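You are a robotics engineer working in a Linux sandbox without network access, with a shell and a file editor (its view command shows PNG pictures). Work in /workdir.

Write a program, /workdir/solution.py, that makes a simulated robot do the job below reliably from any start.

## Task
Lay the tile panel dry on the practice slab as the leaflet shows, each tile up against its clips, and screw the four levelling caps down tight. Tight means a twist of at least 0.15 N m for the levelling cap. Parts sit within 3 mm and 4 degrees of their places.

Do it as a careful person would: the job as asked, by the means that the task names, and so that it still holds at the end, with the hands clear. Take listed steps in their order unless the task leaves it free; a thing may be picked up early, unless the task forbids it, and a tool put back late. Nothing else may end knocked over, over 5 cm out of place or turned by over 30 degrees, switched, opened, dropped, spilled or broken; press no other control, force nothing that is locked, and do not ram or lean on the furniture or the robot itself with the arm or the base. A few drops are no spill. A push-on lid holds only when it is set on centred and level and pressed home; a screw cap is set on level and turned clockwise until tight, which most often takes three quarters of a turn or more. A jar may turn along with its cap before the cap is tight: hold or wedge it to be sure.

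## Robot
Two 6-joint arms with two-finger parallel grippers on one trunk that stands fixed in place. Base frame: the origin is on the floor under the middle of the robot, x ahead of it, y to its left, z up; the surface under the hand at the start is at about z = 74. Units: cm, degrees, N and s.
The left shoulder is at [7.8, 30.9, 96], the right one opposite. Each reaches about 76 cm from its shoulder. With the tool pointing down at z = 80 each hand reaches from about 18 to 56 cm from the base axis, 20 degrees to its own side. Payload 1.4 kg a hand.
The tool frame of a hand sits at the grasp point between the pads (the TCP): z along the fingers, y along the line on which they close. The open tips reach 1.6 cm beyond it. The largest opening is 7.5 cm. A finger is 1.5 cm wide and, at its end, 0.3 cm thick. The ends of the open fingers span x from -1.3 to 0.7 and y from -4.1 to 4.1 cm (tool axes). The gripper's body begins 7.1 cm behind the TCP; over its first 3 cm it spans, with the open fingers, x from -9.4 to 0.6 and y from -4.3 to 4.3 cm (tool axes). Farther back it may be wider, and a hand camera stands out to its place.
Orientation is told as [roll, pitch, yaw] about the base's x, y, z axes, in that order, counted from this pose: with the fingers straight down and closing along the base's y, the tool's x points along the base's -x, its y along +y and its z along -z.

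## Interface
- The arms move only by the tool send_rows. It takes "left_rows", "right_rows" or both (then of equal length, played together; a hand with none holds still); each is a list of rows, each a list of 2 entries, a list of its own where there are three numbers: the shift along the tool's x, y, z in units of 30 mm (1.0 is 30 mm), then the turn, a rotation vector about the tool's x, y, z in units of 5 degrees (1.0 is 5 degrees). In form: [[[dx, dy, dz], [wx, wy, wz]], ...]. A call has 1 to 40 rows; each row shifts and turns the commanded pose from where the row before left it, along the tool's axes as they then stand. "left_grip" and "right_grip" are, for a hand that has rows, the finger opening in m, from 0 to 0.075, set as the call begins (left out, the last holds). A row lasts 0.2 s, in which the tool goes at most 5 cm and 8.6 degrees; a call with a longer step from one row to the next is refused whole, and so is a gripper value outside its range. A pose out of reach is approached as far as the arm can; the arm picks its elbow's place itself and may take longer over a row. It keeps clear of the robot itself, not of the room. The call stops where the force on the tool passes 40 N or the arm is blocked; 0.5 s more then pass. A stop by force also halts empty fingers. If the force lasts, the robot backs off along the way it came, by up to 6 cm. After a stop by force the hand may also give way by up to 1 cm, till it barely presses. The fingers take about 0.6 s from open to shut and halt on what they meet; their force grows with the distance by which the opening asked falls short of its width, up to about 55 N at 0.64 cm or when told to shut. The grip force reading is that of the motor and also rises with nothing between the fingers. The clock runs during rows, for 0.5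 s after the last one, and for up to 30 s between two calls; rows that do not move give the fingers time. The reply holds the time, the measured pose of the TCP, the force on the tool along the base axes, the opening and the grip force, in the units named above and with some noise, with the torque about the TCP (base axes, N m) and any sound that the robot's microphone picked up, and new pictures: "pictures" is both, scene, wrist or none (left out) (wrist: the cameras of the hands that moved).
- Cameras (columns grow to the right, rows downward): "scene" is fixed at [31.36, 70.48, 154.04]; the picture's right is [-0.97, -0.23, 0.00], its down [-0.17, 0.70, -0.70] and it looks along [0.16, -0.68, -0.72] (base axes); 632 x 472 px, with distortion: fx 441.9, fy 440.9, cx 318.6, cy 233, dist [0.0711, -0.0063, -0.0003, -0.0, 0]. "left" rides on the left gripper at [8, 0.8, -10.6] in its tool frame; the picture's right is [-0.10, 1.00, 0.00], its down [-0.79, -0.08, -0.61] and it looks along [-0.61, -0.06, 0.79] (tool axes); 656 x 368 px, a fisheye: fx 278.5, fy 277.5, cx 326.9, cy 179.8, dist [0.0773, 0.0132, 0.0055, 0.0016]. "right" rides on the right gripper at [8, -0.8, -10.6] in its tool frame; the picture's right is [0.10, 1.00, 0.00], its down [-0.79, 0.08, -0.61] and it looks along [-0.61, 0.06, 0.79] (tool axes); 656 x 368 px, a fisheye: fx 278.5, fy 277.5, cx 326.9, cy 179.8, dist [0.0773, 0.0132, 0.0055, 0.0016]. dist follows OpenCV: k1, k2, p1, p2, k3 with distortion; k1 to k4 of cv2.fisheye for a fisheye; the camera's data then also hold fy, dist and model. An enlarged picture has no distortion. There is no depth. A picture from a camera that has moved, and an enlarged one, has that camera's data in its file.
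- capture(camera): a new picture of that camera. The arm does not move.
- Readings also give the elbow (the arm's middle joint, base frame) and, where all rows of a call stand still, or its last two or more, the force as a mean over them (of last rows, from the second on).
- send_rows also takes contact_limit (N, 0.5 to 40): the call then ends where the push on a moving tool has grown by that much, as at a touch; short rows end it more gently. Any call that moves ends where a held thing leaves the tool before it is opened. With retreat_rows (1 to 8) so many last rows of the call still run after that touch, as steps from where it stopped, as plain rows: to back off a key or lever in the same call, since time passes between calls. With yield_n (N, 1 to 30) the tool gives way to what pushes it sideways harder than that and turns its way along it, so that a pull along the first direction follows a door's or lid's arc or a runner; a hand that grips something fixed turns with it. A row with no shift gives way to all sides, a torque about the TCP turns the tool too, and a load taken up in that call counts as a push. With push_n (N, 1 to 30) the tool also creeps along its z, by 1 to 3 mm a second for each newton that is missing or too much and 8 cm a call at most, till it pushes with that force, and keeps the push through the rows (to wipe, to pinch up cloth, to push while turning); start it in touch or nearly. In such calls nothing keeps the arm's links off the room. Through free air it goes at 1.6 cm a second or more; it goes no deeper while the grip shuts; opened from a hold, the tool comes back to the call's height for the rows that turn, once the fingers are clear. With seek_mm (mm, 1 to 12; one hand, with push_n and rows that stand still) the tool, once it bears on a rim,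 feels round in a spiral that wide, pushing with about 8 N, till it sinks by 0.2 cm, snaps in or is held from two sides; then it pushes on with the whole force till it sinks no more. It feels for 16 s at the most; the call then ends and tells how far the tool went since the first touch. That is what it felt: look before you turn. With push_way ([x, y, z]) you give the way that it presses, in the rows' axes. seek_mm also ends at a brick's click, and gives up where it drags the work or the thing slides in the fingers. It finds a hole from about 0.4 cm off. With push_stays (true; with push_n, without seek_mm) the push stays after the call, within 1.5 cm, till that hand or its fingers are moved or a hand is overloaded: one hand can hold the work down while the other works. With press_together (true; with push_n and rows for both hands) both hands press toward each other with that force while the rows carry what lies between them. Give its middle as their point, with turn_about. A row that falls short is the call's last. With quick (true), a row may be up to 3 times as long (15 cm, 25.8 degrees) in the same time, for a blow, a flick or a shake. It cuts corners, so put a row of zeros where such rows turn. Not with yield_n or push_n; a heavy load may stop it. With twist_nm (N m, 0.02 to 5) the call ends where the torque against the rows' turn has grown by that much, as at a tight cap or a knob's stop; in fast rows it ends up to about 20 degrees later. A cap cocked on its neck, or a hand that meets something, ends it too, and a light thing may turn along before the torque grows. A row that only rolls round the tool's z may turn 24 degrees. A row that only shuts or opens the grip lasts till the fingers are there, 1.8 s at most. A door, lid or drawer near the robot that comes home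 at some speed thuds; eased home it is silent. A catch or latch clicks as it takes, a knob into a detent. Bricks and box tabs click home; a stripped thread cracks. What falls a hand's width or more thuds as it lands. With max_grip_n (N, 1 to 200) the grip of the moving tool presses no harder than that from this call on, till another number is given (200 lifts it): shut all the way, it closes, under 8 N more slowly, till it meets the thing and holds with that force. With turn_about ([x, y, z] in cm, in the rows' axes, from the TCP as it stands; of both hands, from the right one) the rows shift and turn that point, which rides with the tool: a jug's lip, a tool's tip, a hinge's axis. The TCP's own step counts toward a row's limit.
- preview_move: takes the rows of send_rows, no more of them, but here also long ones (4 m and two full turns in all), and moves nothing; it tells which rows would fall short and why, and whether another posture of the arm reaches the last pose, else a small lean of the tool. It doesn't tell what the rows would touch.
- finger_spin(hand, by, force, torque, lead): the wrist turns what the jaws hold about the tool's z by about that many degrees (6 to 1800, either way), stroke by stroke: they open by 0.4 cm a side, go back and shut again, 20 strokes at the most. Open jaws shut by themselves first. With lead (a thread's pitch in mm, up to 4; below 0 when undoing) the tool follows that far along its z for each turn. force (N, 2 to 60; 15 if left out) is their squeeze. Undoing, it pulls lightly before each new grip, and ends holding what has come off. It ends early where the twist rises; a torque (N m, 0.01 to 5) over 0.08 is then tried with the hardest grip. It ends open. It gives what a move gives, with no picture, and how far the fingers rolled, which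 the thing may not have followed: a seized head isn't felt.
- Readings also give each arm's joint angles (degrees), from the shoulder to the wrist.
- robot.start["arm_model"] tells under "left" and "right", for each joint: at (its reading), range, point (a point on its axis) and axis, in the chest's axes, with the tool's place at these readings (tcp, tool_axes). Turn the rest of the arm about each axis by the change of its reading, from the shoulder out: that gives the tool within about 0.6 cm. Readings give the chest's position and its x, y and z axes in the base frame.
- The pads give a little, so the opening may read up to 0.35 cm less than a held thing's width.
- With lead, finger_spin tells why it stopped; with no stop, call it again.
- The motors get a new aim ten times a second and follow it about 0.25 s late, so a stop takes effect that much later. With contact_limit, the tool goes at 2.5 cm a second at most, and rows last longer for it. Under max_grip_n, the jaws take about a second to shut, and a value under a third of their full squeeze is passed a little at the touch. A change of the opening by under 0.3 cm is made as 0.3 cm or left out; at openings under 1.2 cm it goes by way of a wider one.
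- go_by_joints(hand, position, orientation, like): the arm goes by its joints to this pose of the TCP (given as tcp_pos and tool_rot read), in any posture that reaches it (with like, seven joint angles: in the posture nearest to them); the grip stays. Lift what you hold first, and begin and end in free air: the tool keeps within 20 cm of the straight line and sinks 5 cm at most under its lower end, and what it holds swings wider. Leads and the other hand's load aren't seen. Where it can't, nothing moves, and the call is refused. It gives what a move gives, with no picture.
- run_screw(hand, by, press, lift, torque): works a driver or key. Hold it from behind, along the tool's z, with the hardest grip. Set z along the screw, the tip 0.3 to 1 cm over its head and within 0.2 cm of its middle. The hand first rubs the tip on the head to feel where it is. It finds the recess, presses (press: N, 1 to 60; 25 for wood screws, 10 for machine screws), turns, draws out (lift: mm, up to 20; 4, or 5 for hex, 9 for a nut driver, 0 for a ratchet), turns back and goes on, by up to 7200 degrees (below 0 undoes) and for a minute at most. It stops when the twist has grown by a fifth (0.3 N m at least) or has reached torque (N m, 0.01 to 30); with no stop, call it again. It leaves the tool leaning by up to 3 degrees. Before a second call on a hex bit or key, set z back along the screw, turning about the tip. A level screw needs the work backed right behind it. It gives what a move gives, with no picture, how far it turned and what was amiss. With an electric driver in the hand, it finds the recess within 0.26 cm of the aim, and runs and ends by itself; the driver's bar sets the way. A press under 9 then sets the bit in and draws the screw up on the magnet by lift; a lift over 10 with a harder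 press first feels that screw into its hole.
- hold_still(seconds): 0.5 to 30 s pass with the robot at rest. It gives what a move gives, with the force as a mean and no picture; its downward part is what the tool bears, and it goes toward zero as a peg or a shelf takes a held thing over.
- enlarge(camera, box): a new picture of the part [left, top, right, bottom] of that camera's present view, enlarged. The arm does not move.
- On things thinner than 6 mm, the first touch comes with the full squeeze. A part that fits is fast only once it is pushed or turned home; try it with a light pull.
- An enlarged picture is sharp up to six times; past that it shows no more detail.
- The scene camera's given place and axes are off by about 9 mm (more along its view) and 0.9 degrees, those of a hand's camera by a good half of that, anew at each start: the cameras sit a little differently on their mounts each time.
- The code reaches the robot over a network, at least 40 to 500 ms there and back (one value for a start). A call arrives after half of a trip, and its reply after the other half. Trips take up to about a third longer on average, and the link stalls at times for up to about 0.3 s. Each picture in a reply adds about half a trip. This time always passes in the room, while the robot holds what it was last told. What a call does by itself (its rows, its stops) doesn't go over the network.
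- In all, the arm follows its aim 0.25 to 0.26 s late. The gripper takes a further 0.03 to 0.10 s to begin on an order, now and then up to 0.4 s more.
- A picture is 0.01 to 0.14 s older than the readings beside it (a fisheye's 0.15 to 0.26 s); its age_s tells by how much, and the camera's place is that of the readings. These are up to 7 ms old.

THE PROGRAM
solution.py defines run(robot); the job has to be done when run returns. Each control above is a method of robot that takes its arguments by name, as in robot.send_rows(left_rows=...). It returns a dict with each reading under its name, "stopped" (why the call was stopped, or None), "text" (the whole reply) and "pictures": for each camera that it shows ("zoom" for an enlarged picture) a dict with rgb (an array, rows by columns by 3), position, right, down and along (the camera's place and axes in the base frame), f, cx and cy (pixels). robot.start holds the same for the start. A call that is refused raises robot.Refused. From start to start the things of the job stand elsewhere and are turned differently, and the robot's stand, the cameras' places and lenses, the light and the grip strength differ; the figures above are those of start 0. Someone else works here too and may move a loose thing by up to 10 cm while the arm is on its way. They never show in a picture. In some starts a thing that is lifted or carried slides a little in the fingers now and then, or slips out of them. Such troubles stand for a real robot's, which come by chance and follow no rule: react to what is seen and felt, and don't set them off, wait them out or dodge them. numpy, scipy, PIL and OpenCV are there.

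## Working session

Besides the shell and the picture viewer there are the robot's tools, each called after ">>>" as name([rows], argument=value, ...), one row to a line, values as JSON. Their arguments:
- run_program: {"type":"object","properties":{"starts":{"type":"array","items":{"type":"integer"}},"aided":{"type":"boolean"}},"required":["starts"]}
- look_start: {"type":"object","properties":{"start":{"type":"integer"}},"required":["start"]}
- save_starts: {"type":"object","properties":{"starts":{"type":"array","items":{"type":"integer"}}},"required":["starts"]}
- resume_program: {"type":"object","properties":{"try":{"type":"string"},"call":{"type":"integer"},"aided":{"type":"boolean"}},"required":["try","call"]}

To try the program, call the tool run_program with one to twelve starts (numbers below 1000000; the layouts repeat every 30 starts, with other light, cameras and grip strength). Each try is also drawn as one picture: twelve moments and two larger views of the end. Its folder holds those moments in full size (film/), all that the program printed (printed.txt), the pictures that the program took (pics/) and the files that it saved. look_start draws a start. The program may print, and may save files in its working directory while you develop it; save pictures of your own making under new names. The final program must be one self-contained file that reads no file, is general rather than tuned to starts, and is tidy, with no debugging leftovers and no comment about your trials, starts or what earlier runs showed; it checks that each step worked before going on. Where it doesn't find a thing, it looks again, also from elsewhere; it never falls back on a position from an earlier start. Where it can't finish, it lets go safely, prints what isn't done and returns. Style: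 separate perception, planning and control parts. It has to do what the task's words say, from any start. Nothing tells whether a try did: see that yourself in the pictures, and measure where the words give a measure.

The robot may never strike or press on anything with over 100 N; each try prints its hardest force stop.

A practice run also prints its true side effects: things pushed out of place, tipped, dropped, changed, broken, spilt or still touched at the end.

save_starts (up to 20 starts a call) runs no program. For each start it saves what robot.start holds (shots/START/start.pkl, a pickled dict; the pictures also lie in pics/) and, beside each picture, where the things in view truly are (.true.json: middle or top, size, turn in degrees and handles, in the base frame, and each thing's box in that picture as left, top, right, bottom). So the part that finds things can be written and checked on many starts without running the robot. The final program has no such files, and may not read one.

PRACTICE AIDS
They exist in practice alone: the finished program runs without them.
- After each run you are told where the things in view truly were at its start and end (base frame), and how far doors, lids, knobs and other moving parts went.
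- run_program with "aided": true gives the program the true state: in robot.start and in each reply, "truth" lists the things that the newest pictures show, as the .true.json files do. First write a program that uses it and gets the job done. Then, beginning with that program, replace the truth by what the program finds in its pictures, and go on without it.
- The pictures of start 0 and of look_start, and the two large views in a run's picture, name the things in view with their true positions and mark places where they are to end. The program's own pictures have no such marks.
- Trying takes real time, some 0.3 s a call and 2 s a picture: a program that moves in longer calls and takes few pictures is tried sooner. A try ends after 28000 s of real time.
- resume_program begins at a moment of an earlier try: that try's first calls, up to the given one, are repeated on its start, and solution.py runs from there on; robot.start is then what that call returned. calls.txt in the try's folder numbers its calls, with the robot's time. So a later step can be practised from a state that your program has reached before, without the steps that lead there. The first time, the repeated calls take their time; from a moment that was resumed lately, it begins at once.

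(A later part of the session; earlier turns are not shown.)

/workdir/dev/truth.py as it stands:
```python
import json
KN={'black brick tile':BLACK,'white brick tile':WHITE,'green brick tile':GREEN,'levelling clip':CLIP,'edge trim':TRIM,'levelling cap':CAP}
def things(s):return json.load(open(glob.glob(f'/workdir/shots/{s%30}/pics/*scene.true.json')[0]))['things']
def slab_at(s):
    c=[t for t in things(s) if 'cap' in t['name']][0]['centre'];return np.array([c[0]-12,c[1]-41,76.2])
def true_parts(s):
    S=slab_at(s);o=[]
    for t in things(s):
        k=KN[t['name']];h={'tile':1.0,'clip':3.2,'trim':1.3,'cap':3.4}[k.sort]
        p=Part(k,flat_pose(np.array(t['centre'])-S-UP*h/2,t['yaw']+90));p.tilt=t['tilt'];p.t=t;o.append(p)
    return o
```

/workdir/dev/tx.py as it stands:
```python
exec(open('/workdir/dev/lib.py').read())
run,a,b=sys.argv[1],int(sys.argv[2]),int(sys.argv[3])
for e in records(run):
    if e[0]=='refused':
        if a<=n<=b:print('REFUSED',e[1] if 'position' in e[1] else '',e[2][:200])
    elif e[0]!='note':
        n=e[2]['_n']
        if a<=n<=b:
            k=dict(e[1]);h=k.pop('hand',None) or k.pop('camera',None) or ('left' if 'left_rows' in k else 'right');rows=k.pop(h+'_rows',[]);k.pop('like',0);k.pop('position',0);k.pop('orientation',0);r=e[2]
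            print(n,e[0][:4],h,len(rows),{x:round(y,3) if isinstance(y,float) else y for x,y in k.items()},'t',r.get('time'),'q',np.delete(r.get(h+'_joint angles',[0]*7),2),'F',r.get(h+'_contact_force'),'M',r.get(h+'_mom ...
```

```bash
cd /workdir/dev; cat src/82_hands* src/90_job*
```

```text
# =============================================================================
# Control: taking a part, setting it down, pushing it, turning a cap
# =============================================================================

GRIP_FORCE = {"tile": 45, "trim": 50, "clip": 30, "cap": 25}
WEIGHT = {"tile": 1.1, "trim": 0.4, "clip": 0.03, "cap": 0.1}
DOWN_FORCE, SLIDE_FORCE, PUSH_FORCE, SCREW_FORCE = 1.2, 0.8, 1.0, 1.0
SCREW_SQUEEZE, SNUG_TWIST, TIGHT_TWIST = 55, 0.08, 0.21
RUNNING_SPEED, TIGHTENING_SPEED, TIGHTENING_ANGLE = 1.9, 0.19, 24


class Hands(Lookout):
    """What the hands do with the parts."""

    def approach(self, route):
        """Brings a hand over a part and looks at it from there. Gives the pick, if the part is still there."""
        part, pick = route.part, route.pick()
        for _ in range(3):
            if pick is None:
                break
            self.travel(pick.arm, pick_hover(pick.tool), WIDEST_OPENING if pick.opening < 4 else pick.opening)
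            planned = pick.tool
            self.scene.update(self.look(pick.arm, apply(part.pose, part.kind.shape.corners)))
            if part not in self.scene.parts:
                break
            pick = route.renew(self.scene.others(part), pick)
            if pick is not None and np.all(np.abs(twist_between(planned, pick.tool)) < (1.5, 1.5, 1.5, 10, 10, 10)):
                return pick
        return None

    @staticmethod
    def _close_in(arm, tool):
        """Repeats the end of a move while the arm has stuck short of it. Gives whether it has got there."""
        for _ in range(2):
            if np.all(np.abs(twist_between(tool, arm.tool)[:3]) < (0.3, 0.3, 0.18)):
                break
            arm.glide([tool], 0.3)
        print("   at", _, twist_between(tool, arm.tool))  # DEV
        return norm(twist_between(tool, arm.tool)[:3]) < 0.7

    def holds(self, arm, grip):
        return 0.08 < arm.opening and -0.45 < arm.opening - grip.width < 0.6

    def take(self, part, pick):
        """Takes a part from its hover. Gives whether the hand holds it."""
        arm = pick.arm
        arm.glide([backed_off(pick.tool, 3.2), backed_off(pick.tool, 1.0), pick.tool], (1.0, 0.9, 0.5), pick.opening)
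        arrived = self._close_in(arm, pick.tool)
        if arrived:
            arm.grip(0.0, max_grip_n=GRIP_FORCE[part.kind.sort])
        print("   width", arm.opening, pick.grip.width)  # DEV
        if arrived and self.holds(arm, pick.grip):
            self.held, self.grip = part, grip_made(part, pick, arm.tool, arm.opening)
            self.taken = self.grip
            arm.load = WEIGHT[part.kind.sort], apply(inverse(self.grip.tool), part.kind.shape.centre)
        else:
            arm.grip(pick.opening)
            part.failed_grips.append((arm.hand, pick.grip))
        arm.glide([backed_off(arm.tool, 3.0)], 0.8)
        return self.held is not None

    def measure_grip(self, arm):
        """Looks how the part sits in the hand. Gives by how far its corners differ from what was thought."""
        part, corners = self.held, self.held.kind.shape.corners
        look = self.look(arm, apply(arm.tool @ inverse(self.grip.tool), corners))
        if not self.holds(arm, self.grip):
            raise Stopped("the part has slipped out")
        thought = part.pose = look.tool @ inverse(self.grip.tool)
        found, slid = find_in_hand(part.kind, look.tool @ inverse(self.taken.tool), look, self.scene.others(part))
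        if found is not None:
            part.pose, self.grip = found, Grip(inverse(found) @ look.tool, self.grip.width)
            self.taken = self.grip if slid else self.taken
        print(f"   #{REC.n} grip", found is not None, "SLID" * slid, twist_between(inverse(look.tool) @ thought, inverse(self.grip.tool)), look.anchored)  # DEV
        REC.note(tag="grip", kind=part.kind.name, pose=part.pose, guess=thought)  # DEV
        return np.linalg.norm(apply(part.pose, corners) - apply(thought, corners), axis=1).max()

    def bring(self, route, arm, aside):
        """Carries the held part to over where it is to be set down. Gives the put, if there is one."""
        for _ in range(3):
            put = route.put(arm, self.grip, aside)
            if put is None:
                break
            self.travel(arm, put.poses[0] @ self.grip.tool)
            if self.measure_grip(arm) < 0.6:
                break
        return put

    def descend(self, arm, put):
        """Lowers the held part in stages till it touches down. Gives False if it comes to rest too high."""
        touch, height = put.poses[1], put.way.height
        corners = self.held.kind.shape.corners
        print("   hover", twist_between(put.poses[0], self.held.pose))  # DEV
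        for level in np.linspace(height, -0.2, 2 + int(height / 1.3))[1:]:
            arm.glide([shifted(touch, UP * level) @ self.grip.tool], 0.4)
            rise = (apply(arm.tool @ inverse(self.grip.tool), corners) - apply(touch, corners))[:, 2].max() - max(level, 0)
            print(f"   level {level:.1f} rise {rise:.2f}", twist_between(shifted(touch, UP * max(level, 0)), arm.tool @ inverse(self.grip.tool)))  # DEV
            if rise > (0.6 if level > 0 else 0.48):
                return False
        return True

    def slide(self, arm, stage, goal):
        """Pushes the held part down and up against its guides. Gives False if it has run well past them."""
        point = apply(inverse(goal @ self.grip.tool), stage.point)
        aim, force = shifted(goal, 0.12 * stage.push - 0.1 * UP), SLIDE_FORCE * stage.push - DOWN_FORCE * UP
        for _ in range(4):
            arm.glide([aim @ self.grip.tool], 0.2 if stage.push.any() else 1.2, press=(force, point))
            short = (stage.point - apply(arm.tool, point)) * stage.push
            yaw = twist_between(goal @ self.grip.tool, arm.tool)[5]
            print("   slide", force, "miss", apply(arm.tool, point) - stage.point, twist_between(goal @ self.grip.tool, arm.tool)[3:])  # DEV
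            if not stage.push.any() or short.min() < -0.5 or (short.max() < 0.08 and abs(yaw) < 0.9):
                break
            force = force + 0.7 * stage.push * (short > 0.08)
            aim = turned_about(aim, -UP * yaw * 0.8 * (abs(yaw) > 0.6), stage.point)
        return short.min() > -0.75

    def seat(self, arm, put):
        """Takes the held part along its way. Gives whether it is to be let go where it has got to."""
        stages = zip(put.way.stages[1:], put.poses[2:])
        if not self.descend(arm, put):
            return False
        if put.way.binds:
            with contextlib.suppress(Stopped):
                for stage, goal in stages:
                    self.slide(arm, stage, goal)
            return True
        if not all(self.slide(arm, stage, goal) for stage, goal in stages):
            return False
        if not put.is_final:
            return True
        self.measure_grip(arm)
        print("   seen", twist_between(put.poses[-1], self.held.pose))  # DEV
        guided = np.abs(put.way.stages[-1].push) + UP
        return (np.abs(twist_between(put.poses[-1], self.held.pose)[:3]) * guided).max() < 0.42

    def set_down(self, route, arm):
        """Carries the held part on and lets go of it; if it won't go into its place, on a spare spot.
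        Gives the put, or None if the part is still held."""
        for aside in False, False, False, True, True:
            put = self.bring(route, arm, aside)
            if put is None:
                continue
            print(f"  #{REC.n} put", put.is_final, desc(put.poses[-1] @ self.grip.tool), round(put.cost, 1), put.way.stages[-1].push)  # DEV
            if self.seat(arm, put):
                self.release(arm, put.way.rest)
                return put
            arm.relax()
            arm.glide([shifted(arm.tool, UP * put.way.height)], 0.5)
        return None

    def release(self, arm, rest):
        """Lets go of the held part, which should come to rest at that pose, and backs off."""
        part, grip = self.held, self.grip
        self.held = self.grip = arm.load = None
        part.pose, part.spread = rest, spread_of(0.15, 1.5)
        terrain = Terrain(self.scene.others(part))
        gap = min((RELEASE_GAP, 0.4, 0.7), key=lambda gap: terrain.crowding(arm.tool[None], grip.width, grip.opening(gap))[0] - gap)
        self._withdraw(arm, grip.opening(gap))

    @staticmethod
    def _withdraw(arm, opening):
        arm.relax()
        arm.grip(opening)
        arm.glide([backed_off(arm.tool, 1.5), backed_off(arm.tool, 5.0)], (0.5, 1.2))
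        arm.grip(WIDEST_OPENING)

    def let_go(self):
        """Sets the held part down on whatever lies under it."""
        arm, part = self.busy[0], self.held
        hanging = arm.tool @ inverse(self.grip.tool)
        drop = Terrain(self.scene.others(part)).gaps(hanging[None], part.kind.shape.skin[0], (0.0,))[0][0]
        with contextlib.suppress(Stopped):
            arm.glide([shifted(arm.tool, -UP * drop)], 0.5)
        self.release(arm, arm.tool @ inverse(self.grip.tool))

    def push(self, push, distance):
        """Pushes a part over that distance, up to its stop."""
        arm = push.arm
        start, end = (shifted(push.tool, push.direction * way) for way in (-PUSH_RUN_UP, distance + 0.1))
        self.travel(arm, shifted(start, UP * 2.5), push.opening)
        self.look(arm)
        arm.glide([start], 0.5)
        if self._close_in(arm, start):
            arm.glide([push.tool], 0.25)
            for strength in PUSH_FORCE * np.array([1.0, 1.8, 2.6]):
                arm.glide([end], 0.2, press=(push.direction * strength, UP * FINGER_TIP))
                print("   pushed", strength, twist_between(end, arm.tool))  # DEV
                if twist_between(arm.tool, end)[:3] @ push.direction < 0.2:
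                    break
            arm.relax()
        back = shifted(arm.tool, -push.direction * 0.5)
        arm.glide([back, shifted(back, UP * 4.5)], (0.4, 1.2))
        arm.grip(WIDEST_OPENING)

    def _reach_round(self, stroke, angle, height):
        """Brings the open jaws round a cap."""
        self.travel(stroke.arm, backed_off(stroke.at(angle, height), 3.0), stroke.opening)
        self.look(stroke.arm)
        stroke.arm.glide([stroke.at(angle, height)], 0.7)

    @staticmethod
    def _turn(stroke, start, end, height, speed, twist):
        """Grips a cap anew at one angle of a stroke and turns it to another, or till it withstands a twist (N m).
        Gives how far it has turned, and whether it has met that twist."""
        arm, press = stroke.arm, (-UP * SCREW_FORCE, stroke.grip_point)
        arm.glide(stroke.arc(stroke.angle_of(arm.tool), start, height), RUNNING_SPEED, stroke.opening, max_grip_n=SCREW_SQUEEZE)
        arm.cancel_drift(6)
        try:
            arm.glide(stroke.arc(start, end, height, THREAD_PITCH), speed, 0.0, press, max_grip_n=SCREW_SQUEEZE, twist_nm=twist)
        except Stopped as stop:
            print(f"   #{REC.n} h {height:.2f} twist {twist:.2f} met after {stroke.angle_of(arm.tool) - start:.1f}", str(stop)[:60])  # DEV
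            if "torque" not in str(stop):
                raise
            return stroke.angle_of(arm.tool) - start, True
        print(f"   #{REC.n} h {height:.2f} twist {twist:.2f} Mz {arm.moment[2]:.2f} w {arm.opening}", twist_between(stroke.at(end, height - THREAD_PITCH * (end - start) / 360), arm.tool))  # DEV
        return end - start, False

    def _tighten(self, stroke, height):
        """Turns a cap slowly till it withstands the full twist from the outset. Gives False if it still runs freely."""
        start, free_turns = (stroke.angle - TIGHTENING_ANGLE) / 2, 0
        for _ in range(6):
            turned, met = self._turn(stroke, start, start + TIGHTENING_ANGLE, height, TIGHTENING_SPEED, TIGHT_TWIST)
            free_turns += not met
            if (met and turned < 6) or free_turns == 2:
                break
        return met

    def screw(self, stroke, height):
        """Runs a cap down from that height till it is snug, and then tightens it. Gives whether it has got tight."""
        self._reach_round(stroke, 0, height)
        snug_twist, tight = SNUG_TWIST, False
        for _ in range(math.ceil((height + 0.6) / THREAD_PITCH * 360 / stroke.angle) + 1):
            turned, snug = self._turn(stroke, 0, stroke.angle, height, RUNNING_SPEED, snug_twist)
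            height -= THREAD_PITCH * turned / 360
            if snug:
                snug_twist = min(1.3 * snug_twist, 0.15)
                if tight := self._tighten(stroke, height):
                    break
        self._withdraw(stroke.arm, stroke.opening)
        return tight

    def unscrew(self, stroke, height):
        """Loosens a cap by one stroke."""
        self._reach_round(stroke, stroke.angle, height)
        self._turn(stroke, stroke.angle, 0, height, RUNNING_SPEED, 4 * TIGHT_TWIST)
        self._withdraw(stroke.arm, stroke.opening)

    def recover(self):
        """After a stop: notes whether the held part has slipped out, and lifts the hands clear."""
        for arm in self.busy:
            with contextlib.suppress(Stopped):
                arm.relax()
            if self.held is not None and not self.holds(arm, self.grip):
                self.held.pose = arm.tool @ inverse(self.grip.tool)
                self.scene.lose(self.held)
                self.held = self.grip = arm.load = None
            with contextlib.suppress(Stopped):
                if self.held is None:
                    arm.grip(arm.opening + 0.6)
                arm.glide([backed_off(arm.tool, 3.0)], 0.8)


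# =============================================================================
# The job
# =============================================================================

MOST_TRIES, MOST_ROUNDS = 12, 4
PUSH_OPENING, LARGEST_GAP, HIGHEST_TIGHT_CAP = 6.8, 0.15, 0.65


class Job:
    """Works through the leaflet's steps, and goes back to whatever is found out of its place."""

    def __init__(self, robot):
        self.hands = Hands(robot)
        self.scene, self.steps = self.hands.scene, leaflet_steps()
        self.places = [place for step in self.steps for place in step]
        self.caps = sorted(self.steps[-1], key=lambda cap: cap.pose[0, 3])

    def attempt(self, action, *arguments, times=1):
        """Carries out an action; where the robot stops it, the hands are lifted clear before the next time."""
        for _ in range(times):
            try:
                return action(*arguments)
            except Stopped as stop:
                print(f"#{REC.n} STOPPED in {action.__name__}:", stop)  # DEV
                self.hands.recover()
        return None

    def get_ready(self, arm):
        if not self.hands.find_slab(arm):
            return False
        self.hands.calibrate(arm)
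        self.hands.survey(arm)
        return True

    def loose(self, kind):
        """The loose parts of a kind; if one of them lies on the slab, that one."""
        parts = [part for part in self.scene.parts if part.kind is kind and not part.placed]
        return [part for part in parts if over_slab(part.centre)] or parts

    def route_to(self, place):
        parts = [self.hands.held] if self.hands.held else self.loose(place.kind)
        return best_route(self.hands.arms, parts, self.scene.parts, place) if parts else None

    def next_place(self):
        """The open place of the earliest step; of several, the one that is begun or else the hardest to serve."""
        for step in self.steps:
            places = [place for place in step if place.part is None]
            if places:
                begun = [place for place in places if place.tries]
                return begun[0] if begun else max(places, key=lambda place: getattr(self.route_to(place), "cost", 0))
        return None

    def find_missing(self):
        while self.scene.missing:
            part = self.scene.missing[-1]
            print(f"#{REC.n} looking for", part.kind.name, part.centre)  # DEV
            self.hands.search_round(np.array([*part.centre[:2], 0.0]), part.kind)
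            self.scene.missing.pop()

    def carry(self, route):
        """Takes a part along one leg of a route. Gives the put, or None if that has not worked."""
        hands = self.hands
        if hands.held is None:
            pick = hands.approach(route)
            if pick is None:
                print(f"#{REC.n} {route.place.name}: no pick after the approach", route.part in self.scene.parts)  # DEV
                if route.part not in self.scene.parts:
                    self.scene.lose(route.part)
                return None
            print(f"#{REC.n} {route.place.name}: {pick.arm.hand} {desc(pick.tool)} cost {route.cost:.1f} lean {lean_of(route.part.pose):.0f}")  # DEV
            if not hands.take(route.part, pick):
                return None
            hands.measure_grip(pick.arm)
        return hands.set_down(route, hands.busy[0])

    def push_home(self, place, part, sits):
        """Pushes a tile up to its clips if there is a gap. Gives whether it was pushed.
        Tight caps are loosened for that only if the tile does not sit."""
        gap, clamps = place.gap(part), [cap for cap in self.caps if cap.tight and cap.borders(place)]
        if gap < LARGEST_GAP or (sits and clamps):
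            return False
        for cap in clamps:
            self.loosen(cap)
        point = place.pose[:3, 3] + place.outward * (2.5 + gap) - Y_AXIS * np.sign(place.pose[1, 3])
        push = plan_push(self.hands.arms, Terrain(self.scene.parts), point, -place.outward, PUSH_OPENING, (0.3, 0.95))
        print(f"  #{REC.n} push {gap:.2f}", push and (push.arm.hand, desc(push.tool), round(push.cost, 1)))  # DEV
        if push is not None:
            self.hands.push(push, gap)
            part.pose = place.pose
        return push is not None

    def confirm(self, place, part, from_here=False):
        """Checks that a part sits in its place, and pushes it there if that is all it lacks."""
        sits = self.hands.inspect(place, part, from_here)
        for _ in range(2):
            if sits is None or not self.push_home(place, part, sits):
                break
            sits = self.hands.inspect(place, part, True)
        place.part, part.placed = part if sits else None, bool(sits)
        if not sits: print(f"#{REC.n} NOT SEATED", place.name, sits)  # DEV
        if sits is None:
            self.scene.lose(part)

    def serve(self, place):
        """One try at a place."""
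        self.find_missing()
        route = self.route_to(place)
        if route is None:
            print(f"#{REC.n} no part for", place.name)  # DEV
            if not self.hands.search_round(place.pose[:3, 3], place.kind):
                place.tries += MOST_TRIES // 3
            return
        part, free_hand = route.part, self.hands.held is None
        stuck = free_hand and route.pick() is None
        if stuck: print(f"#{REC.n} no pick for", place.name, part.centre, lean_of(part.pose))  # DEV
        if free_hand and (place.admits(part) or stuck and norm(place.error(part)[:3]) < 2):
            self.confirm(place, part)
        elif stuck:
            self.scene.lose(part)
        elif (put := self.carry(route)) is not None and put.is_final:
            self.confirm(place, part, True)

    def review(self, places):
        """Checks that parts still sit in their places. Clips that tiles lie on can't be seen."""
        covered = [place for place in places if place.kind is CLIP
                   and any(other.part and other.kind.sort == "tile" and other.borders(place) for other in self.places)]
        for place in sorted(places, key=lambda place: place.pose[1, 3] * -self.hands.busy[0].side):
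            if place.part is not None and place not in covered:
                print(f"#{REC.n} review", place.name)  # DEV
                self.attempt(self.confirm, place, place.part, times=3)

    def lay(self):
        """Fills the open places. Gives whether it has filled them all."""
        while (place := self.next_place()) is not None and place.tries < MOST_TRIES:
            REC.checkpoint(self)  # DEV
            place.tries += 1
            self.attempt(self.serve, place)
            if place.part is None and place.tries % 4 == 0 and self.hands.held is None:
                self.review([other for other in self.places if other.borders(place)])
        return place is None

    def stroke_for(self, cap):
        """A stroke that turns a cap, if there is one, and the cap's height on its thread."""
        height = float(np.clip(cap.error(cap.part)[2], 0, THREAD_LENGTH))
        return plan_stroke(self.hands.arms, self.scene.parts, cap.pose[:3, 3]), height

    def loosen(self, cap):
        stroke, height = self.stroke_for(cap)
        if stroke is not None:
            print(f"#{REC.n} loosen", cap.name)  # DEV
            cap.tight = False
            self.hands.unscrew(stroke, height)

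    def tighten(self, cap):
        """Screws a cap tight and checks that it is down on the tiles; one that has jammed higher up is freed."""
        stroke, height = self.stroke_for(cap)
        if stroke is None:
            return
        print(f"#{REC.n} tighten {cap.name}: {stroke.arm.hand} {stroke.angle} {desc(stroke.tool)} cost {stroke.cost:.1f} h {height:.2f}")  # DEV
        tight = self.hands.screw(stroke, height)
        cap.part.pose = cap.pose
        self.confirm(cap, cap.part, True)
        if tight and cap.part is not None:
            cap.tight = True
            if cap.error(cap.part)[2] > HIGHEST_TIGHT_CAP:
                self.loosen(cap)

    def undone(self):
        return [place.name + (" is not tight" if place.part else " is not in place") for place in self.places
                if place.part is None or (place.kind is CAP and not place.tight)]

    def work(self):
        """Setting the caps on may jolt the outer tiles and tightening may drag them, so each is followed by a review."""
        for _ in range(MOST_ROUNDS):
            if not self.undone() or not self.lay():
                break
            REC.checkpoint(self)  # DEV
            self.review([place for place in self.places if place.outward is not None])
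            for cap in self.caps:
                if not cap.tight and all(place.part for place in self.places):
                    REC.checkpoint(self)  # DEV
                    self.attempt(self.tighten, cap)
            REC.checkpoint(self)  # DEV
            self.review([place for place in self.places if place.kind is not CAP])

    def finish(self):
        if self.hands.held is not None:
            self.attempt(self.hands.let_go)
        for arm in list(self.hands.busy):
            self.attempt(self.hands.park, arm, times=3)
        undone = self.undone()
        print("Not done: " + "; ".join(undone) + "." if undone else "The panel is laid and its caps are tight.")


def run(robot):
    job = Job(robot)
    if all(job.attempt(job.get_ready, arm, times=3) for arm in job.hands.arms):
        job.work()
    job.finish()
```

```bash
cd /workdir; cat dev/t51.py | head -60; ls runs | tail -15; grep -n "tighten\|STOPPED\|met after\|Not done\|laid" runs/016_start1/log.txt | cut -c1-200 | head -80
```

```text
import pickle,numpy as np
np.set_printoptions(precision=2,suppress=True,linewidth=190)
R=pickle.load(open('/tmp/inspa.pkl','rb'))+pickle.load(open('/tmp/inspb.pkl','rb'))
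for k in sorted({r[2] for r in R}):
  for neg in (0,1,2):
    S=[r for r in R if r[2]==k and r[3]==neg and r[4]<1.5]
    if not S:continue
    A=np.array([r[6:] for r in S],float)
    for i in range(4):
        ok=A[:,i,0]>.6
        print(f'{k:15}',neg,i,len(A),'cred',np.percentile(A[:,i,0],(3,10,25,50,75,90)),'>.6: %.2f'%ok.mean(),'z,tilts rms',np.sqrt((A[ok,i,3:6]**2).mean(0)),'zmean %.2f'%A[ok,i,3].mean(),'xyyaw',np.sqrt((A[ok,i,8:]**2).mean(0)))
    D=A[:,2:,0].max(1)-A[:,1,0];print('    free - level',np.percentile(D,(3,10,25,50,75,90,97)))
013_start24
014_start24
015_start24
016_start1
016_start11
016_start12
016_start14
016_start16
016_start19
016_start26
016_start28
016_start3
016_start6
016_start8
016_start9
356:#680 tighten the cap at x = -3, y = 5: left 180 [-2.7  5.   4.2] yaw80 t10 r0 cost 1.0 h 1.25
364:   #705 h 0.20 twist 0.08 met after 173.9 stopped in row 29 (left hand): the torque grew by the amount
365:   #708 h 0.06 twist 0.21 met after 0.7 stopped in row 7 (left hand): the torque grew by the amount 
368:#714 tighten the cap at x = -3, y = -5: left 130 [-3.  -5.3  4.1] yaw30 t24 r0 cost 1.5 h 1.25
380:#745 STOPPED in tighten: out of reach
382:#748 tighten the cap at x = 3, y = 5: left 150 [2.5 4.9 4.1] yaw50 t24 r0 cost 1.4 h 1.25
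385:   #759 h 1.00 twist 0.08 met after 22.5 stopped in row 8 (left hand): the torque grew by the amount 
395:   #783 h 0.11 twist 0.10 met after 1.5 stopped in row 4 (left hand): the torque grew by the amount 
396:   #786 h 0.10 twist 0.21 met after 9.7 stopped in row 20 (left hand): the torque grew by the amount
397:   #789 h 0.10 twist 0.21 met after 2.0 stopped in row 10 (left hand): the torque grew by the amount
400:#795 tighten the cap at x = 3, y = -5: left 90 [ 2.3 -5.3  4.1] yaw10 t31 r0 cost 2.3 h 1.25
417:   #839 h 0.05 twist 0.08 met after 1.1 stopped in row 4 (left hand): the torque grew by the amount 
418:   #842 h 0.05 twist 0.21 met after 4.6 stopped in row 13 (left hand): the torque grew by the amount
568:Not done: the green tile in the far row at y = -10 is not in place; the cap at x = -3, y = -5 is not tight.
```

```bash
cd /workdir; cat dev/rec.py; cat dev/mock.py; cat dev/tp.py; cat dev/exp/e10.py
```

```text
# ---- dev recorder
import pickle as _pk,copy as _cp,time as _tm,os as _os,datetime as _dt
_T0=_dt.datetime.now();_LIMIT=100*60
def _real():return (_dt.datetime.now()-_T0).total_seconds()
class _Enough(BaseException):pass
np.set_printoptions(precision=2,suppress=True,linewidth=170)
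def desc(T):
    y=T[:3,1];return f'{T[:3,3].round(1)} yaw{math.degrees(math.atan2(-y[0],y[1])):.0f} t{math.degrees(math.asin(-T[2,0])):.0f} r{math.degrees(math.asin(y[2])):.0f}'
_ARM=('aim','joints','slack','goal','opening','bend')
class _Rec:
    def __init__(s,robot):
        s._r=robot;s.Refused=robot.Refused;s.start=robot.start;s._f=open('rec.pkl','wb');s.n=0;s.t=0;s._put('start',{},robot.start)
    def _put(s,name,kw,r):
        r=dict(r);r['pictures']={k:{a:b for a,b in p.items() if a!='rgb'} for k,p in r.get('pictures',{}).items()}
        if name=='start':s._start=r
        _pk.dump((name,kw,r),s._f);s._f.flush()
    def note(s,**kw):_pk.dump(('note',kw,s.n),s._f);s._f.flush()
    def checkpoint(s,job):
        h=job.hands;P=job.scene.parts;print(f'-- #{s.n} t {s.t:.0f} real {_real():.0f} cpu {_tm.process_time():.0f}')
        if h.held is None:s.note(tag='ck',start=s._start,n=s.n,busy=[a.hand for a in h.busy],
            arms=[dict({k:getattr(a,k) for k in _ARM},cal=(a.calibration.state,a.calibration.spread,a.calibration.base),grey=a.eye.grey,lag=(a.lag.weights,a.lag.spread)) for a in h.arms],
            parts=[(p.kind.name,p.pose,p.spread,p.credit,p.placed) for p in P],places=[(P.index(p.part) if p.part in P else None,p.tries,getattr(p,'tight',False)) for p in job.places])
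    def restore(s,ck):
        s.start=s._start=ck['start'];job=Job(s);h=job.hands;K={k.name:k for k in STOCK}
        for a,d in zip(h.arms,ck['arms']):
            for k in _ARM:setattr(a,k,d[k])
            a.calibration.state,a.calibration.spread,a.calibration.base=d['cal'];a.eye.grey=d['grey'];a.eye.knows_slab=True;a.lag.weights,a.lag.spread=d['lag']
        h.busy=[a for a in h.arms if a.hand in ck['busy']];job.scene.parts=P=[Part(K[p[0]],*p[1:]) for p in ck['parts']]
        for p,(i,t,tight) in zip(job.places,ck['places']):p.part=None if i is None else P[i];p.tries=t;p.tight=tight
        return job
    def __getattr__(s,name):
        f=getattr(s._r,name)
        def g(**kw):
            if _real()>_LIMIT:raise _Enough()
            try:r=f(**kw)
            except s.Refused as e:
                _pk.dump(('refused',kw,str(e)),s._f);raise
            s.n+=1;s.t=r.get('time',s.t);s._put(name,kw,r);return r
        return g
_run=run
def run(robot):
    global REC
    REC=_Rec(robot)
    import sys;out=sys.stdout;sys.stdout=open('log.txt','w',buffering=1)
    try:_run(REC)
    except _Enough:print('TIME LIMIT')
    finally:
        print(f'END #{REC.n} t {REC.t:.0f} real {_real():.0f} cpu {_tm.process_time():.0f}');sys.stdout=out;print(''.join(open('log.txt').readlines()[-2:])[-260:])
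# logic test: ideal robot, fake vision, injected faults.  python3 mock.py START FAULTRATE [v]
exec(open('/workdir/dev/lib.py').read());exec(open('/workdir/dev/truth.py').read())
import random,io,traceback,collections
def desc(T):return ''
class R_:
    n=0
    def note(s,**k):pass
    def checkpoint(s,j):pass
REC=R_()
Lag.lead=lambda s,*a:np.zeros(6);Lag.learn=lambda s,*a:None
Arm.give=lambda s,*a:np.zeros(6)
PL=[p for st in leaflet_steps() for p in st]
class Mock:
    class Refused(Exception):pass
    def __init__(s,start,f):
        s.f=f;s.S=slab_at(start);s.P=true_parts(start);s.t=0;s.cnt=collections.Counter()
        while sum(p.kind is CAP for p in s.P)<4:s.P.append(Part(CAP,flat_pose((12,41-6*sum(p.kind is CAP for p in s.P),-1))))
        s.st=pickle.load(open(f'/workdir/shots/{start%30}/start.pkl','rb'))
        s.L={h:Linkage(1 if h=='left' else -1,s.st['chest position']) for h in('left','right')}
        s.T={h:read_pose(s.st,h) for h in s.L};s.w={h:7.5 for h in s.L};s.held={h:None for h in s.L}
        s.start=dict(s.st,**s.reply())
        s.start['pictures']=s.st['pictures']
    def work(s,h):return shifted(s.T[h],-s.S)
    def reply(s,stopped=None):
        r=dict(stopped=stopped,text='',pictures={'left':None,'right':None})
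        for h in s.L:
            T=s.T[h];r[h+'_tcp_pos']=T[:3,3].copy();r[h+'_tool_rot']=Rotation.from_matrix(T[:3,:3]@FINGERS_DOWN).as_euler('xyz',degrees=True)
            r[h+'_joint angles']=np.insert(s.L[h].joints(T),2,0);r[h+'_grip_width']=s.w[h];r[h+'_contact_force']=r[h+'_moment']=[0,0,0]
        return r
    def luck(s,p,name):
        x=random.random()<p*s.f;s.cnt[name]+=x;return x
    def drop(s,h,wild=False):
        p=s.held[h][0];s.held[h]=None
        for pl in PL:
            if pl.kind is p.kind and not wild:
                e=pl.error(p)
                if norm(e[:2])<1.0 and e[2]<1.6:
                    p.pose=flat_pose(pl.pose[:3,3]+(UP*max(e[2],0) if p.kind is CAP else 0)+(pl.outward*e[0]*pl.outward[0] if pl.outward is not None else 0))
                    if s.luck(.15,'misseat') and not getattr(p,'spun',0)>100:p.pose=shifted(p.pose,(.0,.5,.2))
                    return
        c=p.centre+(np.r_[np.random.randn(2)*2,0] if wild else 0)
        z=Terrain([q for q in s.P if q is not p]).heights(c[None])[0]
        p.pose=flat_pose((*c[:2],min(z,1.0)),yaw_of(p.pose))
    def send_rows(s,**k):
        h='left' if 'left_rows' in k else 'right';rows=k[h+'_rows'];REC.n+=1;s.t+=.2*len(rows)+.9
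        assert 1<=len(rows)<=40
        if s.luck(.002,'refused'):raise s.Refused('mock')
        g=k.get(h+'_grip')
        if g is not None:
            assert 0<=g<=.075;g*=100
            if s.held[h] and g>s.w[h]:s.drop(h)
            if not s.held[h]:
                s.w[h]=g;W=s.work(h);mid=apply(W,(0,0,.8))
                p=min(s.P,key=lambda p:p.distance(mid[None])[0])
                if g==0 and p.distance(mid[None])[0]<.5 and not s.luck(.08,'miss'):
                    pts=apply(inverse(W)@p.pose,p.kind.shape.skin[0]);pts=pts[(abs(pts[:,0])<1.2)&(pts[:,2]<1.4)&(pts[:,2]>-1)]
                    s.w[h]=np.ptp(pts[:,1])-.1 if len(pts) else 0;s.held[h]=(p,inverse(W)@p.pose)
        for d,w in rows:
            assert norm(d)*3<=5.0 and norm(w)*5<=8.6
            if norm(d)>.01 and s.luck(.0006,'force'):return s.reply('the force passed 40 N')
            s.T[h]=s.T[h]@pose(np.array(d)*3,turn(np.array(w)*5))
            if s.held[h]:
                p,rel=s.held[h]
                if 'twist_nm' in k and p.kind is CAP:
                    dy=-(s.T[h][:3,:3]@np.array(w)*5)[2];p.pose=shifted(p.pose,-UP*dy/360*.3);p.spun=getattr(p,'spun',0)+dy
                    tq=(1.0-p.pose[2,3])*1200*.02
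                    if tq>k['twist_nm'] and dy>0:return s.reply('the torque has grown')
                elif getattr(p,'spun',0)==0 or 'twist_nm' not in k and p.kind is not CAP:p.pose=s.work(h)@rel
                else:p.pose=s.work(h)@rel
                if 'twist_nm' not in k and s.luck(.001,'slip'):
                    s.drop(h,True);s.w[h]=0;return s.reply('the held thing left')
        if s.luck(.004,'nudge'):
            p=random.choice(s.P)
            if not over_slab(p.centre):
                q=Part(p.kind,shifted(p.pose,np.r_[np.random.randn(2)*3,0]))
                if not over_slab(q.centre,6) and (abs(q.centre[:2])<(18,50)).all() and all(o is p or o.distance(apply(q.pose,q.kind.shape.skin[0])).min()>.5 for o in s.P):p.pose=q.pose
        return s.reply()
    def go_by_joints(s,hand,position,orientation,like):
        REC.n+=1;s.t+=1.5
        if s.luck(.05,'refused2'):raise s.Refused('mock')
        s.T[hand]=pose(position,Rotation.from_euler('xyz',orientation,degrees=True).as_matrix()@FINGERS_DOWN);return s.reply()
def fs(e,*a):
    e.calibration.state[:]=0;e.calibration.base=pose(-M.S);e.knows_slab=not M.luck(.2,'noslab')
Eye.find_slab=fs;Eye.learn_from_slab=lambda e,*a:not M.luck(.03,'unanch');Eye.learn_from_fingers=lambda e,l:True;Eye.last=None
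Eye.look=lambda e,p,j,sl,o:(setattr(e,'joints',j),setattr(e,'slack',sl),e._update(Look([],None,None,o)))[-1]
Arm.enlarge=lambda *a:None
def inview(p,look):
    c=look.in_camera(p.centre);return norm(c)<45 and unit(c)[2]>.65
def update(sc,look):
    for p in list(sc.parts):
        if not p.placed and inview(p,look):
            q=min((q for q in M.P if q.kind is p.kind),key=lambda q:norm(q.centre-p.centre))
            if norm(q.centre-p.centre)<1:p.pose=q.pose.copy()
            else:sc.parts=sc.others(p)
    for q in M.P:
        if q.kind in sc.lacking() and inview(q,look) and not any(p.kind is q.kind and norm(p.centre-q.centre)<1.7 for p in sc.parts):
            sc.parts.append(Part(q.kind,q.pose.copy(),spread_of(.05,.5),.9))
Scene.update=update
def refine(sc,p,guess,looks):
    q=min((q for q in M.P if q.kind is p.kind),key=lambda q:norm(q.pose[:3,3]-guess[:3,3]))
    if norm(q.centre-apply(guess,p.kind.shape.centre))>1.5:return []
    p.pose,p.spread=q.pose.copy(),spread_of(.03,.2);return [.9]*len(looks)
Scene.refine=refine
def find_in_hand(kind,guess,look,others):
    for h in M.held:
        if M.held[h]:
            p=M.held[h][0];return min(p.pose@symmetries(kind),key=lambda T:norm(T-guess)),False
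    return None,False
_push=Hands.push
def push(h,pu,d):
    _push(h,pu,d);c=apply(pu.tool,(0,0,1))+pu.direction*3
    p=min(M.P,key=lambda p:norm(p.centre-c))
    if not M.luck(.2,'badpush'):p.pose=shifted(p.pose,pu.direction*d)
Hands.push=push
_screw=Hands.screw
def screw(h,st,ht):
    r=_screw(h,st,ht)
    if M.luck(.2,'drag'):
        p=min((p for p in M.P if p.kind.sort=='tile' and abs(p.centre[0])>3),key=lambda p:norm(p.centre-st.foot));p.pose=shifted(p.pose,X_AXIS*np.sign(p.centre[0])*.4)
    return r
Hands.screw=screw
st=int(sys.argv[1]);random.seed(st);np.random.seed(st);M=Mock(st,float(sys.argv[2]));t0=time.time();buf=io.StringIO()
try:
    with contextlib.redirect_stdout(sys.stdout if len(sys.argv)>3 else buf):run(M)
except Exception:traceback.print_exc()
open(f'/tmp/mock{st}.txt','w').write(buf.getvalue())
bad=[pl.name for pl in PL if not any(q.kind is pl.kind and pl.admits(q) for q in M.P)]
print(st,'calls',REC.n,'robot s %.0f cpu %.0f'%(M.t,time.time()-t0),dict(+M.cnt),'BAD',bad,'caps',[round((1-p.pose[2,3])*24,2) for p in M.P if p.kind is CAP],buf.getvalue()[-200:].split('\n')[-2:])
exec(open('/workdir/dev/lib.py').read());exec(open('/workdir/dev/truth.py').read())
class A:
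    def __init__(s,h,S):
        s.hand=h;s.calibration=Calibration(Linkage(1 if h=='left' else -1,(0,0,96)),np.eye(4));s.calibration.base=pose(-S)
def desc(T):
    z=T[:3,2];y=T[:3,1];return f'yaw{math.degrees(math.atan2(-y[0],y[1])):.0f} t{math.degrees(math.asin(-T[2,0])):.0f} r{math.degrees(math.asin(y[2])):.0f}'
def sim(s,v=True):
    S=slab_at(s);arms=[A(h,S) for h in('left','right')];P=true_parts(s)
    while sum(p.kind is CAP for p in P)<4:P.append(Part(CAP,flat_pose((12,41-6*sum(p.kind is CAP for p in P),-1))))
    out=[];t0=time.time();worst=0;rel=0;wp=0
    for step in leaflet_steps():
        while step:
            R=[best_route(arms,[p for p in P if p.kind is pl.kind and not p.placed],P,pl) for pl in step];r=max(R,key=lambda r:r.cost if r else 0)
            pk=r.pick()
            if pk is None:out.append('FAIL '+r.place.name);step.remove(r.place);continue
            pu=r.put(pk.arm,pk.grip);worst=max(worst,r.cost)
            if v:print(f'{r.place.name:46s} {r.cost:.1f} {pk.arm.hand} {r.part.centre} {desc(pk.tool)} {pk.cost:.1f} -> {"" if pu.is_final else pu.way.rest[:3,3]} {desc(pu.poses[-1]@pk.grip.tool)} {pu.cost:.1f}')
            r.part.pose=pu.way.rest
            if pu.is_final:
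                pl=r.place
                if pl.outward is not None:
                    p=plan_push(arms,Terrain(P),pl.pose[:3,3]+pl.outward*3.25-Y_AXIS*np.sign(pl.pose[1,3]),-pl.outward,6.8,(.3,.95))
                    if v:print('    push',p and (p.arm.hand,desc(p.tool),round(p.cost,1)))
                    wp=max(wp,p.cost if p else 99)
                r.part.pose=r.place.pose;r.part.placed=True;step.remove(r.place)
            else:rel+=1
            if rel>25:return
    print(s,S[:2],'worst %.1f push %.1f relays %d %.0fs'%(worst,wp,rel,time.time()-t0),out)
if __name__=='__main__':
    for s in sys.argv[1:]:sim(int(s),len(sys.argv)==2)
import pickle,traceback
def last_ck(run):
    ck=None
    with open(f'/workdir/runs/{run}/rec.pkl','rb') as f:
        while True:
            try:e=pickle.load(f)
            except EOFError:return ck
            if e[0]=='note' and e[1].get('tag')=='ck':ck=e[1]
_take0=Arm._take
def _take1(self,reply):
    t=[l for l in reply.get('text','').split('\n') if any(w in l.lower() for w in('sound','heard','crack','click'))]
    if t:print('SOUND',t)
    self.truth=reply.get('truth') or getattr(self,'truth',None);return _take0(self,reply)
Arm._take=_take1
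def truth(arm,foot=(47.7,9.2)):
    T=arm.truth['things'] if isinstance(arm.truth,dict) else arm.truth or []
    return ' '.join(f"{t['name'][:1] if 'tile' in t['name'] else t['name'][-4:]}{t['centre']}{t['yaw']:.0f}/{t['tilt']}" for t in T if math.dist(t['centre'][:2],foot)<(6.5 if 'tile' in t['name'] else 2)).replace(', ',',')
def run(robot):
    import os
    for variant in range(5):
        try:os.mkdir(f'/tmp/variant{variant}');break
        except FileExistsError:pass
    print('variant',variant)
    ck=last_ck('012_start24');job=REC.restore(ck);hands=job.hands
    place=job.steps[-2][0];foot=place.pose[:3,3]
    for a in hands.arms:a.cancel_drift(0)
    part=min(job.loose(CAP),key=lambda p:norm(p.centre[:2]-(12,41)))
    for _ in range(2):
        put=job.carry(best_route(hands.arms,[part],job.scene.parts,place))
        if put and put.is_final:break
    hands.inspect(place,part,True);print(truth(hands.busy[0]))
    stroke=plan_stroke(hands.arms,Terrain([p for p in job.scene.parts if norm(p.centre[:2]-foot[:2])>1]),foot)
    arm=stroke.arm;point=apply(inverse(stroke.tools[0]),foot+UP*2.4);height=1.2
    hands.travel(arm,backed_off(shifted(stroke.tools[0],UP*height),3),stroke.opening);hands.look(arm);arm.glide([shifted(stroke.tools[0],UP*height)],.7)
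    send=arm.send;take_aim=arm.take_aim
    def state(tag,goal):print(f'#{REC.n} {tag} Mz {arm.moment[2]:.2f} F{arm.force} w{arm.opening}',twist_between(goal,arm.tool))
    def pic():arm.send([arm.command],pictures='wrist');print('      ',truth(arm))
    for k in range(12):
        heights=np.maximum(np.linspace(height,height-.15,len(stroke.tools)),0.2);height-=.15
        tools=shifted(stroke.tools,np.outer(heights,UP))
        arm.send=lambda c,o=None,s=None,**kw:send(c,o,s,twist_nm=(0.08,0.2)[variant%2],**kw);arm.take_aim=lambda:None
        try:arm.glide(tools[1:],1.9,0.,(-UP*1.0,point),(40,55)[variant%2]);stop=None
        except Stopped as s:stop=s
        del arm.send,arm.take_aim
        i=int(np.argmin([norm(twist_between(t,arm.tool)[3:]) for t in tools]))
        state(f'k{k} h{height:.2f} i{i} {stop}',tools[i])
        if stop:
            arm.take_aim();state('aimed',tools[i])
        if k>=6 or k==2 or stop:pic()
        arm.grip(stroke.opening)
        if i:arm.glide(shifted(stroke.tools[i-1::-1],UP*heights[-1]),1.9)
        if k%2 or stop:arm.cancel_drift(0)
        if stop and height<0.4:break
    hands.look(arm);print(truth(arm))
    start=shifted(stroke.tools[2],UP*.2);arm.glide([start],1.0)
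    arm.glide([turned_about(start,-UP*5,foot)],.3);arm.send([arm.command]);state('dry',turned_about(start,-UP*5,foot))
    arm.grip(0,200);state('shut',turned_about(start,-UP*5,foot))
    try:
      for a in (6,7,8,9,10,11,12,13,14,16,18,20,23,26,30,35,40):
        goal=turned_about(start,-UP*a,foot);arm.glide([goal],.2,None,(-UP*1.0,point));arm.send([arm.command]);state(f'step {a}',goal)
        if a in(8,11,14,20,30,40):pic()
    except Stopped as s:print(s)
    arm.relax();arm.grip(3.8);arm.glide([backed_off(arm.tool,5)],1.0);arm.grip(7.5);part.pose=place.pose;hands.inspect(place,part,True);print(truth(arm))
```

```bash
cd /workdir; cat dev/t50.py; sed -n 366,382p runs/016_start1/log.txt | cut -c1-220; python3 dev/tx.py 016_start1 740 747 | cut -c1-400; cat dev/t52.py
```

```text
exec(open('/workdir/dev/lib2.py').read())
# per inspection look: credits of level and free hypotheses, for real and for synthetically lifted tiles
PL=[p for s in leaflet_steps() for p in s];rows=[];rng=np.random.default_rng(0)
for s in map(int,sys.argv[2:]):
    for d in tlooks(f'016_start{s}'):
        r=[n for n in d['notes'] if n.get('tag')=='rest']
        if not r:continue
        r=r[0];pl=[p for p in PL if np.allclose(p.pose,r['place']) and p.kind.name==r['kind']][0]
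        t=[q for q in d['true'] if q.kind is pl.kind and norm(q.centre[:2]-pl.pose[:2,3])<1.5]
        if not t or pl.kind is CAP:continue
        t=t[0];l=mklook(d);k=pl.kind
        others=[p for p in l.parts if not(p.kind is k and norm(p.centre-t.centre)<2)]
        eye,tool=l.eye,l.tool
        for neg in (0,1):
            G=np.eye(4);h=k.shape.corners.max(0);how=0
            if neg:
                how=rng.integers(1,3);sg=rng.choice([-1,1]);lift=.45 if k.sort=='tile' else .3 if k is TRIM else .2
                ax=np.array([(1,0,0),(0,1,0)][how-1],float)
                if k is TRIM:ax=X_AXIS
                L=h@ax;G=turned_about(G,np.cross(ax*sg,UP)*math.degrees(lift/2/L),t.pose[:3,3]-ax*sg*L)
            l.eye,l.tool=G@eye,G@tool;O=[Part(o.kind,G@o.pose) for o in others]
            g=shifted(pl.levelled(t),rng.normal(0,.05,3)*(1,1,0));row=[s,d['n'],k.name,neg*how,t.tilt,pl.error(t)]
            for sp,sc in [(spread_of((.12,.12,.06),(.2,.2,1)),1),(spread_of((.12,.12,.03),(.05,.05,1)),1),(spread_of(.25,2.5),.3),(spread_of(.25,2.5),1)]:
                q=Scene.judge(k,g,sp,l,O,.25,sc);row.append((q.credit or 0,*pl.error(q),pl.admits(q),*(pl.error(q)-pl.error(t))[[0,1,5]]))
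            rows.append(row)
pickle.dump(rows,open(f'/tmp/insp{sys.argv[1]}.pkl','wb'))
   #714 inspect None [0.95] [-0.13  0.05  0.28  0.14 -0.59  0.43] sd [0.05 0.01 0.09 0.31 0.51 2.42] True True
-- #714 t 1248 real 2449 cpu 93
#714 tighten the cap at x = -3, y = -5: left 130 [-3.  -5.3  4.1] yaw30 t24 r0 cost 1.5 h 1.25
   #720 h 1.25 twist 0.08 Mz 0.09 w 2.58 [ 0.02 -0.01 -0.27  0.32  0.12  0.93]
   #722 h 1.14 twist 0.08 Mz 0.13 w 2.55 [ 0.06  0.   -0.15  0.16  0.27  0.79]
   #724 h 1.03 twist 0.08 Mz 0.10 w 2.55 [ 0.03 -0.   -0.2   0.13 -0.12  0.6 ]
   #727 h 0.92 twist 0.08 Mz 0.12 w 2.58 [ 0.    0.04 -0.19  0.04 -0.06  0.67]
   #729 h 0.82 twist 0.08 Mz 0.10 w 2.58 [ 0.02  0.04 -0.2   0.22  0.14  0.86]
   #731 h 0.71 twist 0.08 Mz 0.08 w 2.52 [ 0.01 -0.02 -0.2   0.33  0.11  0.73]
   #734 h 0.60 twist 0.08 Mz 0.08 w 2.55 [ 0.04  0.14 -0.19  0.21 -0.06  0.95]
   #736 h 0.49 twist 0.08 Mz 0.10 w 2.58 [ 0.03  0.06 -0.24  0.32  0.02  0.64]
   #738 h 0.38 twist 0.08 Mz 0.12 w 2.55 [ 0.02  0.06 -0.33  0.07  0.03  0.8 ]
   #741 h 0.27 twist 0.08 Mz 0.09 w 2.55 [ 0.    0.06 -0.3   0.15  0.37  0.88]
   #743 h 0.17 twist 0.08 Mz 0.51 w 2.58 [-0.01  0.02 -0.25  0.37  0.53  2.48]
#745 STOPPED in tighten: out of reach
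-- #748 t 1401 real 2895 cpu 94
#748 tighten the cap at x = 3, y = 5: left 150 [2.5 4.9 4.1] yaw50 t24 r0 cost 1.4 h 1.25
740 go_b left 0 {} t 1374.9 q [ 40.9  59.5  54.   57.9 113.4  70.6] F [-7.5, 7.8, -0.1] M [-0.1, 0.01, -0.05] w 3.74 
741 send left 22 {'max_grip_n': 55, 'twist_nm': 0.08, 'left_grip': 0.0} t 1382.1 q [ 34.2  58.2  56.9  54.1  68.6 -61.3] F [-11.0, 4.8, -0.1] M [0.06, -0.09, 0.09] w 2.55 
742 send left 22 {'max_grip_n': 55, 'left_grip': 0.037} t 1387.8 q [ 40.6  59.   54.9  56.9 112.9  69.5] F [-9.1, 8.3, -0.3] M [-0.08, 0.05, -0.04] w 3.74 
743 send left 22 {'max_grip_n': 55, 'twist_nm': 0.08, 'left_grip': 0.0} t 1394.6 q [ 34.3  58.1  57.1  53.8  69.  -59.5] F [-10.5, 5.0, 0.8] M [0.06, -0.31, 0.51] w 2.58 
744 send left 22 {'max_grip_n': 55, 'left_grip': 0.037} t 1396.0 q [ 34.4  58.   57.   53.9  69.  -60. ] F [0.8, 0.1, 0.2] M [0.0, 0.0, -0.01] w 3.67 time: 1396.0
745 go_b left 0 {} t 1396.8 q [ 34.4  58.   57.   53.9  69.  -60. ] F [0.3, -0.2, -0.2] M [0.03, 0.03, -0.03] w 3.67 
746 send left 1 {} t 1397.7 q [ 34.4  58.   57.   53.9  69.  -60. ] F [-0.1, -0.1, -0.2] M [0.0, -0.02, 0.02] w 3.67 
747 send left 1 {'left_grip': 0.043} t 1398.7 q [ 34.4  58.   57.   53.9  69.  -60. ] F [2.8, -2.3, -0.1] M [0.03, 0.02, 0.03] w 4.28 
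exec(open('/workdir/dev/lib2.py').read())
# search: recall and phantoms. every k-th look: known = placed parts + loose parts of other kinds
rows=[];step=int(sys.argv[2])
for s in map(int,sys.argv[3:]):
    seen=set();L=tlooks(f'016_start{s}');T={}
    for i,d in enumerate(L):
        if d['n']<18 or any(n.get('tag')=='grip' for n in d['notes']) or d['w']<4:continue
        if d['nv']>1 and i%step:continue
        key=tuple((d['eye'][:3,3]/2).round())+(d['n']//150,)
        if key in seen:continue
        seen.add(key);l=mklook(d);l.views=l.views[:1]
        true=d['true']+[p for e in L[max(0,i-3):i+3] for p in e['true']]
        for k in (WHITE,BLACK,GREEN,TRIM):
            sc=Scene();sc.parts=[p for p in l.parts if p.placed or p.kind is not k];FOUND.clear();t0=time.process_time();sc.search(k,l);dt=time.process_time()-t0
            for f in FOUND:
                ts=[q for q in true if q.kind is k];q=min(ts,key=lambda q:norm(q.centre-f.centre)) if ts else None
                rows.append((s,d['n'],k.name,f.credit,f.centre,lean_of(f.pose),99 if q is None else norm(q.centre-f.centre),None if q is None else q.tilt,norm(f.centre-l.eye[:3,3]),dt,unrest(f,sc.others(f))))
pickle.dump(rows,open(f'/tmp/srch{sys.argv[1]}.pkl','wb'))
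```

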